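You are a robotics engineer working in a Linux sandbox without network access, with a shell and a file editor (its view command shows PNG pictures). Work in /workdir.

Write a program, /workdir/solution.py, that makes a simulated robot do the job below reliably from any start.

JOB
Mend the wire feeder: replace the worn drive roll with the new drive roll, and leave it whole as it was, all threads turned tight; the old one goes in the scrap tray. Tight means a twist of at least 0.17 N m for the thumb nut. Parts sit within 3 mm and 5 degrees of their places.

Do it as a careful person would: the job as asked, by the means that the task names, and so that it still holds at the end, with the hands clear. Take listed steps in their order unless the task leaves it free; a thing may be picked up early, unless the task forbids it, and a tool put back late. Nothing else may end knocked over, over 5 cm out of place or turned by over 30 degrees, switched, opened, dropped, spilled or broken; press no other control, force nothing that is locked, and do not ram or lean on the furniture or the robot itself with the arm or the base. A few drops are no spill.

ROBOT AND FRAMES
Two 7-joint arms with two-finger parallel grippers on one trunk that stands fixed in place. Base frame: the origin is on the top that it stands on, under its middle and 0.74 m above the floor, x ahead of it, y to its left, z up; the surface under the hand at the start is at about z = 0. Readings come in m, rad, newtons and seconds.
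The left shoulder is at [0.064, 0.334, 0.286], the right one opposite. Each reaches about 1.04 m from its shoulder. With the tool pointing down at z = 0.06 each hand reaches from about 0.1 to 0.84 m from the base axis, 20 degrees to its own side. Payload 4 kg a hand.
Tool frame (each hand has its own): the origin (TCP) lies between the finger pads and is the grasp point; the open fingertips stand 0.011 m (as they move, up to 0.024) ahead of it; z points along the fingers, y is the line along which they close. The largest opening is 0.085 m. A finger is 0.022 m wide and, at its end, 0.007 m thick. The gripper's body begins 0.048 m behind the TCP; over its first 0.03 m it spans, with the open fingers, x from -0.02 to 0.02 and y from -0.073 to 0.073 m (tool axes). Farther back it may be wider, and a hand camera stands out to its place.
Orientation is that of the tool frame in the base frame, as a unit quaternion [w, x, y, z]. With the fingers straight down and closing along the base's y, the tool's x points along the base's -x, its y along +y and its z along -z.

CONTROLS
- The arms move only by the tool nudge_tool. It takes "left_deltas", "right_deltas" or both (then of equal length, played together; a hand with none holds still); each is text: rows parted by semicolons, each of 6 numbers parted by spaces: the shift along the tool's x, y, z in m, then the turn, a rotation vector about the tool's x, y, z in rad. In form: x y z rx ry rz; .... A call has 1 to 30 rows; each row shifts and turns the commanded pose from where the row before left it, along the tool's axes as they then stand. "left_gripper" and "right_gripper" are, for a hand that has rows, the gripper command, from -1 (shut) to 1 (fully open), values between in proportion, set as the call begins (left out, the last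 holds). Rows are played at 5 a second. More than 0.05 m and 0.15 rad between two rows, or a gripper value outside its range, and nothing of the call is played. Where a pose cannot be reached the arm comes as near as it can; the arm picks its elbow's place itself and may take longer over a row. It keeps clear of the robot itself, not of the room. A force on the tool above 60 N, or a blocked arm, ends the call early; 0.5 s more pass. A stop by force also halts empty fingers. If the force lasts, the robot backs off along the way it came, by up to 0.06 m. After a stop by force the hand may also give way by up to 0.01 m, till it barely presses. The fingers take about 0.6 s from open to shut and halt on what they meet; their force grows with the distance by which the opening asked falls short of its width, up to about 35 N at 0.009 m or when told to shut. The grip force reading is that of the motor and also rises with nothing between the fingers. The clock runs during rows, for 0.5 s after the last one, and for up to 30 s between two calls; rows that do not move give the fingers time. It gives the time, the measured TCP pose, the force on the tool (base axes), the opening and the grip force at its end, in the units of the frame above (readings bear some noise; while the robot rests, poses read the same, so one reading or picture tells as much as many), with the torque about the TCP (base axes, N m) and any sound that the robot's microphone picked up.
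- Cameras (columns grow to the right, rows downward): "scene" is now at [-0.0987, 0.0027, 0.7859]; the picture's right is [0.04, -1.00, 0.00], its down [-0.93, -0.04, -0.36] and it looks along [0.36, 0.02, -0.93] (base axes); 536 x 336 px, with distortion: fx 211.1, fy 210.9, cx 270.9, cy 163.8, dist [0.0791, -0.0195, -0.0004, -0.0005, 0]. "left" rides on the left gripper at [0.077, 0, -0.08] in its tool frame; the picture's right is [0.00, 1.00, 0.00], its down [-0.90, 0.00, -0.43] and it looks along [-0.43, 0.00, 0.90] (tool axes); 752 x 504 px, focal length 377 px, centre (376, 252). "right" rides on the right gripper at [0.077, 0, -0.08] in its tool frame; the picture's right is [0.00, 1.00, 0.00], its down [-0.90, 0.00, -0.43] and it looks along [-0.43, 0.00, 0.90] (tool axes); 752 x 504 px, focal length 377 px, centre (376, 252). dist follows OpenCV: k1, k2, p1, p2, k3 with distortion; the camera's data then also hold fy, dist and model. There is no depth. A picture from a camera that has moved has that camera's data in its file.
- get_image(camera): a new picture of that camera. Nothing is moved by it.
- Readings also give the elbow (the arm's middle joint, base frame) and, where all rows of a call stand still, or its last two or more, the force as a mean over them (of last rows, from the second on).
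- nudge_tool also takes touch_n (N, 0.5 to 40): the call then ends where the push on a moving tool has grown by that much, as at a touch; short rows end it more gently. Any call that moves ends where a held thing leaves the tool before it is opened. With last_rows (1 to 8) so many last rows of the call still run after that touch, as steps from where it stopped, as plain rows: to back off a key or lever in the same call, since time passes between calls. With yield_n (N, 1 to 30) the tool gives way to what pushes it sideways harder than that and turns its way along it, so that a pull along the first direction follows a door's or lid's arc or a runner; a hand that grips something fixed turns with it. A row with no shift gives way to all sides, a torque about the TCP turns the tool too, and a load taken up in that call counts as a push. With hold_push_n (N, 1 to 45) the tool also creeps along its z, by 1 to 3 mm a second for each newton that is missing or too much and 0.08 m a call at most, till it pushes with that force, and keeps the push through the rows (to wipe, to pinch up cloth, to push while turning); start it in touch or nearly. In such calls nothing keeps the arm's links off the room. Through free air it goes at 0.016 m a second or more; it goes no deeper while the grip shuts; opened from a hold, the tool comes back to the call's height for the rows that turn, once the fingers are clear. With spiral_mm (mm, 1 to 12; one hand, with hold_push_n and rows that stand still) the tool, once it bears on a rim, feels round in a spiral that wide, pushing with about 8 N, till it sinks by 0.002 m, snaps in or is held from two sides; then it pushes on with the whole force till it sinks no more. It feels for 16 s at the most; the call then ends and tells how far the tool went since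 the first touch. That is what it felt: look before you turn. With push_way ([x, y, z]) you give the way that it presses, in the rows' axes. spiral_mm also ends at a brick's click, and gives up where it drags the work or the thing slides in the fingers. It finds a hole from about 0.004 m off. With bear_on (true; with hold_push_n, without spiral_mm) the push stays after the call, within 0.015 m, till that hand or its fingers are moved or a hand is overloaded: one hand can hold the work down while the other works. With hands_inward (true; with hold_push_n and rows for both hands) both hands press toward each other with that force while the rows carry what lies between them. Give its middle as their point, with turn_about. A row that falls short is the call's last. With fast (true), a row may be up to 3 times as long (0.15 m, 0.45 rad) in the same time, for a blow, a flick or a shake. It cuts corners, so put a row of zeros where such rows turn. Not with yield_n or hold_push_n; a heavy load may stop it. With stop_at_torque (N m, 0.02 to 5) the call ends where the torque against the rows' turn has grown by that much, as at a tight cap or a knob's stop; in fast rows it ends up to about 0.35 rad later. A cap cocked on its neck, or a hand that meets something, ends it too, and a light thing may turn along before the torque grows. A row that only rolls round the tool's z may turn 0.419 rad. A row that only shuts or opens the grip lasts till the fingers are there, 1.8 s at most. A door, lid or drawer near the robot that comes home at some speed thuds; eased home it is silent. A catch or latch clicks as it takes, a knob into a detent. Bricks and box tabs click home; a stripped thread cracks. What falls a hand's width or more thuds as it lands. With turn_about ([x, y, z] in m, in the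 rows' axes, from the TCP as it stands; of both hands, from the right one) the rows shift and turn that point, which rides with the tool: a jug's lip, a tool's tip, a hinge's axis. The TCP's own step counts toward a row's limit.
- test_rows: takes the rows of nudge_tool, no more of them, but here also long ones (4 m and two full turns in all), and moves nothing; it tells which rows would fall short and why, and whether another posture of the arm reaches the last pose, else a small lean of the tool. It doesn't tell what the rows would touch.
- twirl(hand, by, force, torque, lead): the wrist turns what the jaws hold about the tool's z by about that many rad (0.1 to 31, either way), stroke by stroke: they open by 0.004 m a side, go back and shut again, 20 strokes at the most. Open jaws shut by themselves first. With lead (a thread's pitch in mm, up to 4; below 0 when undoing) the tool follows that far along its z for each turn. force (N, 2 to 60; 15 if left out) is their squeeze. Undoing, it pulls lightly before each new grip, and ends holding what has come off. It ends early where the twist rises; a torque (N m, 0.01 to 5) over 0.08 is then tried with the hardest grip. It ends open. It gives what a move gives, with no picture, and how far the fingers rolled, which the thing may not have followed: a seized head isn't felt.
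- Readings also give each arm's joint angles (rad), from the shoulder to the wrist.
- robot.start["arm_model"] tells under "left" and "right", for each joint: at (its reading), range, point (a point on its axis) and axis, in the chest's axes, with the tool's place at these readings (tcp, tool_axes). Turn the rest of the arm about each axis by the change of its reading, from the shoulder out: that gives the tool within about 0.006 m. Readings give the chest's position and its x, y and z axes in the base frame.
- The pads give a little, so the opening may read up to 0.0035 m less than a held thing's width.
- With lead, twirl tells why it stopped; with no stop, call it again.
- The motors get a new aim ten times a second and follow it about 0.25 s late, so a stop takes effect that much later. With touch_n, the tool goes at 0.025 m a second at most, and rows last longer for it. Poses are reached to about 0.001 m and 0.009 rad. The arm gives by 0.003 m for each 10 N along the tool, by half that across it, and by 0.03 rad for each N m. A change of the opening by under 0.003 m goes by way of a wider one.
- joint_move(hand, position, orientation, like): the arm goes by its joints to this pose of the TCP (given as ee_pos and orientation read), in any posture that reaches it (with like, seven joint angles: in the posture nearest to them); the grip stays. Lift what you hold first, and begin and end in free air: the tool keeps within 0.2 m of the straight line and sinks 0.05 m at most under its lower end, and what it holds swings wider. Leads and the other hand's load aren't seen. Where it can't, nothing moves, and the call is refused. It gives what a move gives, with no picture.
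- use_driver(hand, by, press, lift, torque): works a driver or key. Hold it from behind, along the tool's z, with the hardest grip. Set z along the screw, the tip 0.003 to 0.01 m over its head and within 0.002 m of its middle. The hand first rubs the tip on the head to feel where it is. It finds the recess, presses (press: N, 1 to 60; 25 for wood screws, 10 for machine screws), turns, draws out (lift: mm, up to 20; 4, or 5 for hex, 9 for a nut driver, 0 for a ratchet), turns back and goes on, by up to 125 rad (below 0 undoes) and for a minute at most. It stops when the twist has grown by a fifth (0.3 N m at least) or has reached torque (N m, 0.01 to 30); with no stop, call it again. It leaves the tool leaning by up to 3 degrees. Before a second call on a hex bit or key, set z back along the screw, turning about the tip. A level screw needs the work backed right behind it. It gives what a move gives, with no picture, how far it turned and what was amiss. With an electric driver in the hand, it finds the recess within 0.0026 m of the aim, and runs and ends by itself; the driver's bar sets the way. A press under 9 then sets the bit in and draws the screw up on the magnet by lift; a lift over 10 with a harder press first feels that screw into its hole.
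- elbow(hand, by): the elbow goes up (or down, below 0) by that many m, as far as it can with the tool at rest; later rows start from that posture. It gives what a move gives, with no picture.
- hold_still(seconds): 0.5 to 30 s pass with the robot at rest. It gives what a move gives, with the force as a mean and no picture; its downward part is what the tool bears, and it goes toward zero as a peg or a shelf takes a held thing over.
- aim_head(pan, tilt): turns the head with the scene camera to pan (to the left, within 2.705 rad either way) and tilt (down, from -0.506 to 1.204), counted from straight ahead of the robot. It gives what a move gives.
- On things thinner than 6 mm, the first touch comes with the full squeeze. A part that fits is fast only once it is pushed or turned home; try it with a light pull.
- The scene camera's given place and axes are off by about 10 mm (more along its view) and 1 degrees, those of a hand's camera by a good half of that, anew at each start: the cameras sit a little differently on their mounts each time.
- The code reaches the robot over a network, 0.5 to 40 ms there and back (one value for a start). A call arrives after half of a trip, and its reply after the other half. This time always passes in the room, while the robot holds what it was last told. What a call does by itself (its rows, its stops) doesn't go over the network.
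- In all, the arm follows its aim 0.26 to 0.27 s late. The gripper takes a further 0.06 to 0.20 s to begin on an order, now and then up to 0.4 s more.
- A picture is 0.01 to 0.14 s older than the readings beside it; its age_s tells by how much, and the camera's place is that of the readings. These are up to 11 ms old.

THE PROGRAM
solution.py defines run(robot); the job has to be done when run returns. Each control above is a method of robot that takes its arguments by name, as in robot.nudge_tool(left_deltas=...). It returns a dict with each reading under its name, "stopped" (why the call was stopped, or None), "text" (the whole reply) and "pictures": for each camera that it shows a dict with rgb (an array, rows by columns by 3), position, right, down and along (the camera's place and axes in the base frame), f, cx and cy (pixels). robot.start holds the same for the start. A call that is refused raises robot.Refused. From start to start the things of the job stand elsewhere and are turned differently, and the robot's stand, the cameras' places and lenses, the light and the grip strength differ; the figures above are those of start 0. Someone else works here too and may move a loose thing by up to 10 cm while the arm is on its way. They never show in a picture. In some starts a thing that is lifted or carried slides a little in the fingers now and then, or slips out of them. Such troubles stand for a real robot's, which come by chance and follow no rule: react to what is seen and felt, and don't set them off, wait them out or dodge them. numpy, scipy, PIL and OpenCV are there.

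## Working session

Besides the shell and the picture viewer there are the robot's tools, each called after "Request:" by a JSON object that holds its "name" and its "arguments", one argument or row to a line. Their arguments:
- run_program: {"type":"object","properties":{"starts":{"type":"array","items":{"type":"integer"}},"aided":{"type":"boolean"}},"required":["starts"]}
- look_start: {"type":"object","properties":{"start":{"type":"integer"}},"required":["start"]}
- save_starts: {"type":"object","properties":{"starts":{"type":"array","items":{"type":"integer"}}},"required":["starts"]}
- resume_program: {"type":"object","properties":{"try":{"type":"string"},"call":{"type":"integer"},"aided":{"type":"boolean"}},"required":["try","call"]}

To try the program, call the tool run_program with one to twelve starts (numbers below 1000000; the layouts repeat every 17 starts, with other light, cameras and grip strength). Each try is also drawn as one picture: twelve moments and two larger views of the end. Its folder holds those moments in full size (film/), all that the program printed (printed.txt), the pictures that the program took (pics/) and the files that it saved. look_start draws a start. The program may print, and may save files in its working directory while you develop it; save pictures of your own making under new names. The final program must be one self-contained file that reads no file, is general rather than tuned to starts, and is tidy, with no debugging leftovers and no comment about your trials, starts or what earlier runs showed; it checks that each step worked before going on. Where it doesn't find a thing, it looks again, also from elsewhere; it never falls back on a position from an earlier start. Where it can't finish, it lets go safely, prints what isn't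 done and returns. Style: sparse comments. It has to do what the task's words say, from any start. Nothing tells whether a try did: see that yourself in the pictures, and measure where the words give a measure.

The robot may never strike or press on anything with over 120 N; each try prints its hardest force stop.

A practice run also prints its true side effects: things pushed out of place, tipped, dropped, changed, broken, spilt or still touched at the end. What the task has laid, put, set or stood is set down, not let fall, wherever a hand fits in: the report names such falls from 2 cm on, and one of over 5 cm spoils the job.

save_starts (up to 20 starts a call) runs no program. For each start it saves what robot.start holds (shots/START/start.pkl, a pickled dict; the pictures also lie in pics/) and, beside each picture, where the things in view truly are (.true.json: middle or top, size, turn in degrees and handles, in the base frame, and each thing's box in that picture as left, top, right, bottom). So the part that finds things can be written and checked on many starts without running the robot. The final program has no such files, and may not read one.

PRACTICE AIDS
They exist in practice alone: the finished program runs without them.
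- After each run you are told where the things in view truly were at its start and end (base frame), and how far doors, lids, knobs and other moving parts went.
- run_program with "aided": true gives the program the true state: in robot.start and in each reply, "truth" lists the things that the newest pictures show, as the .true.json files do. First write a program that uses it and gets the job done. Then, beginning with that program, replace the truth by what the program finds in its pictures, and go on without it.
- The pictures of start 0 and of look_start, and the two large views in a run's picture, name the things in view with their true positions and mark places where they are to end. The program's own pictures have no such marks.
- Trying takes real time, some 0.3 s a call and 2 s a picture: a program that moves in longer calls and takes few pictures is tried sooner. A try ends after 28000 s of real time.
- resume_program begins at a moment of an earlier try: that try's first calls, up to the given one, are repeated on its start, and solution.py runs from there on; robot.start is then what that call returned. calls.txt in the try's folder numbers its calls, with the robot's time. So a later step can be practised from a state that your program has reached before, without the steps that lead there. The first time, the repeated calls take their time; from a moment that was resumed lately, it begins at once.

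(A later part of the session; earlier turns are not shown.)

Request:
{"name": "run_program", "arguments": {
  "starts": [37,1,32,2,4,5,6,9,10,12,14,16],
  "aided": true
}}

```text
start 37: the program ran to its end; ended at 607 s after 517 calls; force stops 0; side effects: none; picture: runs/018_start37/film.png
truly, at the start (base frame, m): new drive roll middle [0.456, 0.108, 0.006], turned -148.0 degrees; spacer collar middle [0.332, 0.163, 0.06], turned -135.0 degrees; bearing bridge middle [0.332, 0.163, 0.072], turned -135.0 degrees; thumb nut middle [0.371, 0.202, 0.085], turned -135.0 degrees; thumb nut middle [0.293, 0.124, 0.085], turned -135.0 degrees; worn drive roll middle [0.332, 0.163, 0.048], turned -135.0 degrees; scrap top [0.149, -0.021, 0.004], turned -132.0 degrees; leaflet middle [0.542, -0.043, 0.133], turned -139.0 degrees; scrap tray middle [0.149, -0.021, 0.015], turned -132.0 degrees
truly, at the end (base frame, m): new drive roll middle [0.456, 0.108, 0.006], turned -148.0 degrees; spacer collar middle [0.57, 0.291, 0.006], turned -112.0 degrees; bearing bridge middle [0.585, 0.451, 0.005], turned -112.0 degrees; thumb nut middle [0.38, 0.51, 0.009], turned -134.0 degrees; thumb nut middle [0.521, 0.209, 0.009], turned -162.0 degrees; worn drive roll middle [0.332, 0.163, 0.048], turned -140.0 degrees; scrap top [0.149, -0.021, 0.004], turned -132.0 degrees; leaflet middle [0.542, -0.043, 0.133], turned -139.0 degrees; scrap tray middle [0.149, -0.021, 0.015], turned -132.0 degrees
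Trying again: dropped on purpose.
Stopped: there is no place to lay the worn roll. Not done: lay the worn roll in the scrap tray; fit the new roll; fit the collar; fit the bridge; fit the second thumb nut; fit the first thumb nut.
real 654 cpu 37 sim 607

start 1: the program ran to its end; ended at 631 s after 320 calls; force stops 1, the hardest at 63 N; side effects: none; picture: runs/018_start1/film.png
truly, at the start (base frame, m): new drive roll middle [0.045, 0.154, 0.006], turned 94.0 degrees; spacer collar middle [0.262, -0.092, 0.06], turned -45.0 degrees; bearing bridge middle [0.262, -0.092, 0.072], turned -45.0 degrees; thumb nut middle [0.223, -0.053, 0.085], turned -45.0 degrees; thumb nut middle [0.3, -0.131, 0.085], turned -45.0 degrees; worn drive roll middle [0.262, -0.092, 0.048], turned -45.0 degrees; scrap top [0.445, -0.276, 0.004], turned -42.0 degrees; leaflet middle [0.5, 0.109, 0.133], turned -50.0 degrees; scrap tray middle [0.445, -0.276, 0.015], turned -42.0 degrees
truly, at the end (base frame, m): new drive roll middle [0.28, 0.286, 0.006], turned 55.0 degrees; spacer collar middle [0.278, 0.067, 0.006], turned -42.0 degrees; bearing bridge middle [0.426, -0.101, 0.005], turned -17.0 degrees; thumb nut middle [0.314, 0.088, 0.009], turned -128.0 degrees; worn drive roll middle [0.427, -0.258, 0.01], turned 10.0 degrees; scrap top [0.445, -0.276, 0.004], turned -42.0 degrees; leaflet middle [0.406, 0.121, 0.161], turned -92.0 degrees; scrap tray middle [0.445, -0.276, 0.015], turned -42.0 degrees
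Trying again: dropped on purpose.
Trying again: dropped on purpose.
Trying again: dropped on purpose.
Trying again: dropped on purpose.
Stopped: the arm keeps falling short of its aim. Not done: fit the new roll; fit the collar; fit the bridge; fit the second thumb nut; fit the first thumb nut.
real 650 cpu 65 sim 631

start 32: the program ran to its end; ended at 1388 s after 857 calls; force stops 0; side effects: none; picture: runs/018_start32/film.png
truly, at the start (base frame, m): new drive roll middle [0.147, 0.12, 0.006], turned -39.0 degrees; bearing bridge middle [0.262, -0.092, 0.072], turned -45.0 degrees; thumb nut middle [0.223, -0.053, 0.085], turned -45.0 degrees; thumb nut middle [0.3, -0.131, 0.085], turned -45.0 degrees; worn drive roll middle [0.262, -0.092, 0.048], turned -45.0 degrees; scrap top [0.445, -0.276, 0.004], turned -42.0 degrees; leaflet middle [0.472, 0.062, 0.133], turned -36.0 degrees; scrap tray middle [0.445, -0.276, 0.015], turned -42.0 degrees
truly, at the end (base frame, m): new drive roll middle [0.262, -0.092, 0.048], turned -99.0 degrees; spacer collar middle [0.262, -0.092, 0.06], turned 160.0 degrees; bearing bridge middle [0.262, -0.092, 0.071], turned -45.0 degrees; thumb nut middle [0.223, -0.053, 0.085], turned 165.0 degrees; thumb nut middle [0.3, -0.131, 0.085], turned 163.0 degrees; worn drive roll middle [0.427, -0.258, 0.01], turned 17.0 degrees; scrap top [0.445, -0.276, 0.004], turned -42.0 degrees; leaflet middle [0.492, 0.094, 0.133], turned -39.0 degrees; scrap tray middle [0.445, -0.276, 0.015], turned -42.0 degrees
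Trying again: dropped on purpose.
Trying again: dropped on purpose.
Trying again: dropped on purpose.
Trying again: dropped on purpose.
The feeder is mended.
real 1554 cpu 69 sim 1388

start 2: the program ran to its end; ended at 1361 s after 718 calls; force stops 0; side effects: none; picture: runs/018_start2/film.png
truly, at the start (base frame, m): new drive roll middle [0.206, 0.063, 0.006], turned -124.0 degrees; bearing bridge middle [0.226, -0.127, 0.072], turned -45.0 degrees; thumb nut middle [0.187, -0.088, 0.085], turned -45.0 degrees; thumb nut middle [0.265, -0.166, 0.085], turned -45.0 degrees; worn drive roll middle [0.226, -0.127, 0.048], turned -45.0 degrees; scrap top [0.41, -0.311, 0.004], turned -42.0 degrees; leaflet middle [0.462, 0.054, 0.133], turned -54.0 degrees; scrap tray middle [0.41, -0.311, 0.015], turned -42.0 degrees
truly, at the end (base frame, m): new drive roll middle [0.226, -0.127, 0.048], turned -19.0 degrees; spacer collar middle [0.226, -0.127, 0.06], turned -76.0 degrees; bearing bridge middle [0.225, -0.127, 0.071], turned -45.0 degrees; thumb nut middle [0.187, -0.088, 0.085], turned 133.0 degrees; thumb nut middle [0.265, -0.166, 0.085], turned 131.0 degrees; worn drive roll middle [0.391, -0.293, 0.01], turned 101.0 degrees; scrap top [0.41, -0.311, 0.004], turned -42.0 degrees; leaflet middle [0.462, 0.054, 0.133], turned -54.0 degrees; scrap tray middle [0.41, -0.311, 0.015], turned -42.0 degrees
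Trying again: dropped on purpose.
Trying again: dropped on purpose.
Trying again: dropped on purpose.
Trying again: dropped on purpose.
The feeder is mended.
real 1615 cpu 164 sim 1361

start 4: the program ran to its end; ended at 1237 s after 682 calls; force stops 0; side effects: none; picture: runs/018_start4/film.png
truly, at the start (base frame, m): new drive roll middle [0.383, 0.326, 0.006], turned 54.0 degrees; spacer collar middle [0.332, 0.163, 0.06], turned -135.0 degrees; bearing bridge middle [0.332, 0.163, 0.072], turned -135.0 degrees; thumb nut middle [0.371, 0.202, 0.085], turned -135.0 degrees; thumb nut middle [0.293, 0.124, 0.085], turned -135.0 degrees; worn drive roll middle [0.332, 0.163, 0.048], turned -135.0 degrees; scrap top [0.149, -0.021, 0.004], turned -132.0 degrees; leaflet middle [0.569, -0.02, 0.133], turned -144.0 degrees; scrap tray middle [0.149, -0.021, 0.015], turned -132.0 degrees
truly, at the end (base frame, m): new drive roll middle [0.332, 0.162, 0.048], turned 51.0 degrees; spacer collar middle [0.519, 0.212, 0.006], turned -51.0 degrees; bearing bridge middle [0.63, 0.381, 0.005], turned -46.0 degrees; thumb nut middle [0.441, 0.38, 0.009], turned -132.0 degrees; thumb nut middle [0.612, 0.263, 0.009], turned -22.0 degrees; worn drive roll middle [0.149, -0.022, 0.01], turned -129.0 degrees; scrap top [0.148, -0.021, 0.004], turned -132.0 degrees; leaflet middle [0.569, -0.02, 0.133], turned -144.0 degrees; scrap tray middle [0.148, -0.021, 0.015], turned -132.0 degrees
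Trying again: dropped on purpose.
Trying again: dropped on purpose.
Trying again: a part slipped out of the fingers.
Trying again: a part slipped out of the fingers.
Stopped: the collar could not be gripped. Not done: fit the collar; fit the bridge; fit the second thumb nut; fit the first thumb nut.
real 1394 cpu 232 sim 1237

start 5: the program ran to its end; ended at 984 s after 544 calls; force stops 0; side effects: none; picture: runs/018_start5/film.png
truly, at the start (base frame, m): new drive roll middle [0.139, -0.144, 0.006], turned 176.0 degrees; bearing bridge middle [0.262, -0.092, 0.072], turned -45.0 degrees; thumb nut middle [0.223, -0.053, 0.085], turned -45.0 degrees; thumb nut middle [0.3, -0.131, 0.085], turned -45.0 degrees; worn drive roll middle [0.262, -0.092, 0.048], turned -45.0 degrees; scrap top [0.445, -0.276, 0.004], turned -42.0 degrees; leaflet middle [0.446, 0.121, 0.133], turned -49.0 degrees; scrap tray middle [0.445, -0.276, 0.015], turned -42.0 degrees
truly, at the end (base frame, m): 
Trying again: dropped on purpose.
Trying again: dropped on purpose.
Trying again: dropped on purpose.
Trying again: a part slipped out of the fingers.
Trying again: dropped on purpose.
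Trying again: a part slipped out of the fingers.
Trying again: the second thumb nut slipped out of the fingers.
Stopped: the hand cannot bring the second thumb nut to its place. Not done: fit the second thumb nut; fit the first thumb nut.
real 1093 cpu 150 sim 984

start 6: the program ran to its end; ended at 408 s after 228 calls; force stops 0; side effects: wf nut1 on the floor; picture: runs/018_start6/film.png
truly, at the start (base frame, m): new drive roll middle [0.508, 0.289, 0.006], turned 50.0 degrees; spacer collar middle [0.332, 0.163, 0.06], turned -135.0 degrees; bearing bridge middle [0.332, 0.163, 0.072], turned -135.0 degrees; thumb nut middle [0.371, 0.202, 0.085], turned -135.0 degrees; thumb nut middle [0.293, 0.124, 0.085], turned -135.0 degrees; worn drive roll middle [0.332, 0.163, 0.048], turned -135.0 degrees; scrap top [0.149, -0.021, 0.004], turned -132.0 degrees; leaflet middle [0.548, 0.081, 0.133], turned -136.0 degrees; scrap tray middle [0.149, -0.021, 0.015], turned -132.0 degrees
truly, at the end (base frame, m): new drive roll middle [0.508, 0.289, 0.006], turned 50.0 degrees; spacer collar middle [0.332, 0.163, 0.06], turned -135.0 degrees; bearing bridge middle [0.332, 0.163, 0.072], turned -135.0 degrees; thumb nut middle [0.371, 0.202, 0.085], turned -135.0 degrees; worn drive roll middle [0.332, 0.163, 0.048], turned -135.0 degrees; scrap top [0.149, -0.021, 0.004], turned -132.0 degrees; leaflet middle [0.548, 0.081, 0.133], turned -136.0 degrees; scrap tray middle [0.149, -0.021, 0.015], turned -132.0 degrees
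Trying again: dropped on purpose.
Stopped: the first thumb nut was not found. Not done: take off the first thumb nut; take off the second thumb nut; take off the bridge; take off the collar; lay the worn roll in the scrap tray; fit the new roll; fit the collar; fit the bridge; fit the second thumb nut; fit the first thumb nut.
real 403 cpu 30 sim 408

start 9: the program ran to its end; ended at 997 s after 489 calls; force stops 0; side effects: none; picture: runs/018_start9/film.png
truly, at the start (base frame, m): new drive roll middle [0.256, 0.18, 0.006], turned 136.0 degrees; bearing bridge middle [0.22, -0.15, 0.072], turned -90.0 degrees; thumb nut middle [0.22, -0.095, 0.085], turned -90.0 degrees; thumb nut middle [0.22, -0.205, 0.085], turned -90.0 degrees; worn drive roll middle [0.22, -0.15, 0.048], turned -90.0 degrees; scrap top [0.22, -0.41, 0.004], turned -87.0 degrees; leaflet middle [0.483, -0.041, 0.133], turned -93.0 degrees; scrap tray middle [0.22, -0.41, 0.015], turned -87.0 degrees
truly, at the end (base frame, m): new drive roll middle [0.22, -0.15, 0.048], turned 14.0 degrees; spacer collar middle [0.22, -0.15, 0.06], turned -57.0 degrees; bearing bridge middle [0.22, -0.149, 0.071], turned -91.0 degrees; thumb nut middle [0.22, -0.095, 0.085], turned -57.0 degrees; thumb nut middle [0.22, -0.205, 0.085], turned -113.0 degrees; worn drive roll middle [0.221, -0.405, 0.01], turned -135.0 degrees; scrap top [0.22, -0.41, 0.004], turned -87.0 degrees; scrap tray middle [0.22, -0.41, 0.015], turned -87.0 degrees; leaflet middle [0.483, -0.041, 0.133], turned -93.0 degrees
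Trying again: dropped on purpose.
Trying again: dropped on purpose.
Trying again: dropped on purpose.
The feeder is mended.
real 1035 cpu 69 sim 998

start 10: the program ran to its end; ended at 881 s after 514 calls; force stops 0; side effects: none; picture: runs/018_start10/film.png
truly, at the start (base frame, m): new drive roll middle [0.146, -0.005, 0.006], turned -38.0 degrees; bearing bridge middle [0.262, -0.163, 0.072], turned -45.0 degrees; thumb nut middle [0.223, -0.124, 0.085], turned -45.0 degrees; thumb nut middle [0.3, -0.202, 0.085], turned -45.0 degrees; worn drive roll middle [0.262, -0.163, 0.048], turned -45.0 degrees; scrap top [0.445, -0.347, 0.004], turned -42.0 degrees; leaflet middle [0.441, -0.077, 0.133], turned -45.0 degrees; scrap tray middle [0.445, -0.347, 0.015], turned -42.0 degrees
truly, at the end (base frame, m): 
Trying again: dropped on purpose.
Trying again: dropped on purpose.
Trying again: dropped on purpose.
Trying again: dropped on purpose.
Stopped: the bridge did not get to its place. Not done: fit the bridge; fit the second thumb nut; fit the first thumb nut.
real 980 cpu 108 sim 881

start 12: the program ran to its end; ended at 929 s after 458 calls; force stops 0; side effects: none; picture: runs/018_start12/film.png
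truly, at the start (base frame, m): new drive roll middle [0.546, 0.476, 0.006], turned 166.0 degrees; spacer collar middle [0.403, 0.234, 0.06], turned -135.0 degrees; bearing bridge middle [0.403, 0.234, 0.072], turned -135.0 degrees; thumb nut middle [0.442, 0.272, 0.085], turned -135.0 degrees; thumb nut middle [0.364, 0.195, 0.085], turned -135.0 degrees; worn drive roll middle [0.403, 0.234, 0.048], turned -135.0 degrees; scrap top [0.219, 0.05, 0.004], turned -132.0 degrees; scrap tray middle [0.219, 0.05, 0.015], turned -132.0 degrees; leaflet middle [0.669, 0.14, 0.133], turned -118.0 degrees
truly, at the end (base frame, m): new drive roll middle [0.403, 0.233, 0.048], turned 71.0 degrees; spacer collar middle [0.403, 0.233, 0.06], turned -176.0 degrees; bearing bridge middle [0.404, 0.234, 0.071], turned 45.0 degrees; thumb nut middle [0.442, 0.272, 0.085], turned 25.0 degrees; thumb nut middle [0.364, 0.195, 0.085], turned -140.0 degrees; worn drive roll middle [0.219, 0.048, 0.01], turned 89.0 degrees; scrap top [0.219, 0.05, 0.004], turned -132.0 degrees; leaflet middle [0.669, 0.14, 0.133], turned -118.0 degrees; scrap tray middle [0.219, 0.05, 0.015], turned -132.0 degrees
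Trying again: dropped on purpose.
Trying again: dropped on purpose.
Trying again: dropped on purpose.
Trying again: dropped on purpose.
The feeder is mended.
real 923 cpu 59 sim 929

start 14: the program ran to its end; ended at 969 s after 488 calls; force stops 0; side effects: none; picture: runs/018_start14/film.png
truly, at the start (base frame, m): new drive roll middle [0.25, -0.044, 0.006], turned -100.0 degrees; bearing bridge middle [0.22, -0.2, 0.072], turned -90.0 degrees; thumb nut middle [0.22, -0.145, 0.085], turned -90.0 degrees; thumb nut middle [0.22, -0.255, 0.085], turned -90.0 degrees; worn drive roll middle [0.22, -0.2, 0.048], turned -90.0 degrees; leaflet middle [0.486, -0.068, 0.133], turned -108.0 degrees; scrap tray middle [0.22, -0.46, 0.015], turned -87.0 degrees
truly, at the end (base frame, m): new drive roll middle [0.22, -0.2, 0.048], turned -90.0 degrees; spacer collar middle [0.22, -0.2, 0.06], turned -58.0 degrees; bearing bridge middle [0.221, -0.2, 0.071], turned -90.0 degrees; thumb nut middle [0.22, -0.145, 0.085], turned -111.0 degrees; thumb nut middle [0.22, -0.255, 0.085], turned -140.0 degrees; worn drive roll middle [0.218, -0.454, 0.01], turned 154.0 degrees; scrap top [0.22, -0.46, 0.004], turned -87.0 degrees; scrap tray middle [0.22, -0.46, 0.015], turned -87.0 degrees; leaflet middle [0.488, -0.069, 0.133], turned -108.0 degrees
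Trying again: dropped on purpose.
Trying again: dropped on purpose.
Trying again: dropped on purpose.
Trying again: dropped on purpose.
The feeder is mended.
real 1038 cpu 70 sim 969

start 16: the program ran to its end; ended at 816 s after 498 calls; force stops 0; side effects: none; picture: runs/018_start16/film.png
truly, at the start (base frame, m): new drive roll middle [0.065, -0.134, 0.006], turned 123.0 degrees; bearing bridge middle [0.262, -0.163, 0.072], turned -45.0 degrees; thumb nut middle [0.223, -0.124, 0.085], turned -45.0 degrees; thumb nut middle [0.3, -0.202, 0.085], turned -45.0 degrees; worn drive roll middle [0.262, -0.163, 0.048], turned -45.0 degrees; scrap top [0.445, -0.347, 0.004], turned -42.0 degrees; leaflet middle [0.414, 0.01, 0.133], turned -51.0 degrees; scrap tray middle [0.445, -0.347, 0.015], turned -42.0 degrees
truly, at the end (base frame, m): new drive roll middle [0.262, -0.163, 0.048], turned 171.0 degrees; spacer collar middle [0.262, -0.163, 0.06], turned -45.0 degrees; bearing bridge middle [-0.05, -0.17, 0.005], turned -158.0 degrees; thumb nut middle [0.192, 0.0, 0.009], turned -90.0 degrees; thumb nut middle [0.179, -0.257, 0.009], turned -129.0 degrees; worn drive roll middle [0.424, -0.326, 0.01], turned 17.0 degrees; scrap top [0.445, -0.347, 0.004], turned -42.0 degrees; leaflet middle [0.414, 0.01, 0.133], turned -51.0 degrees; scrap tray middle [0.445, -0.347, 0.015], turned -42.0 degrees
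Trying again: dropped on purpose.
Trying again: dropped on purpose.
Trying again: dropped on purpose.
Trying again: dropped on purpose.
Stopped: the bridge did not get to its place. Not done: fit the bridge; fit the second thumb nut; fit the first thumb nut.
real 872 cpu 87 sim 816
```

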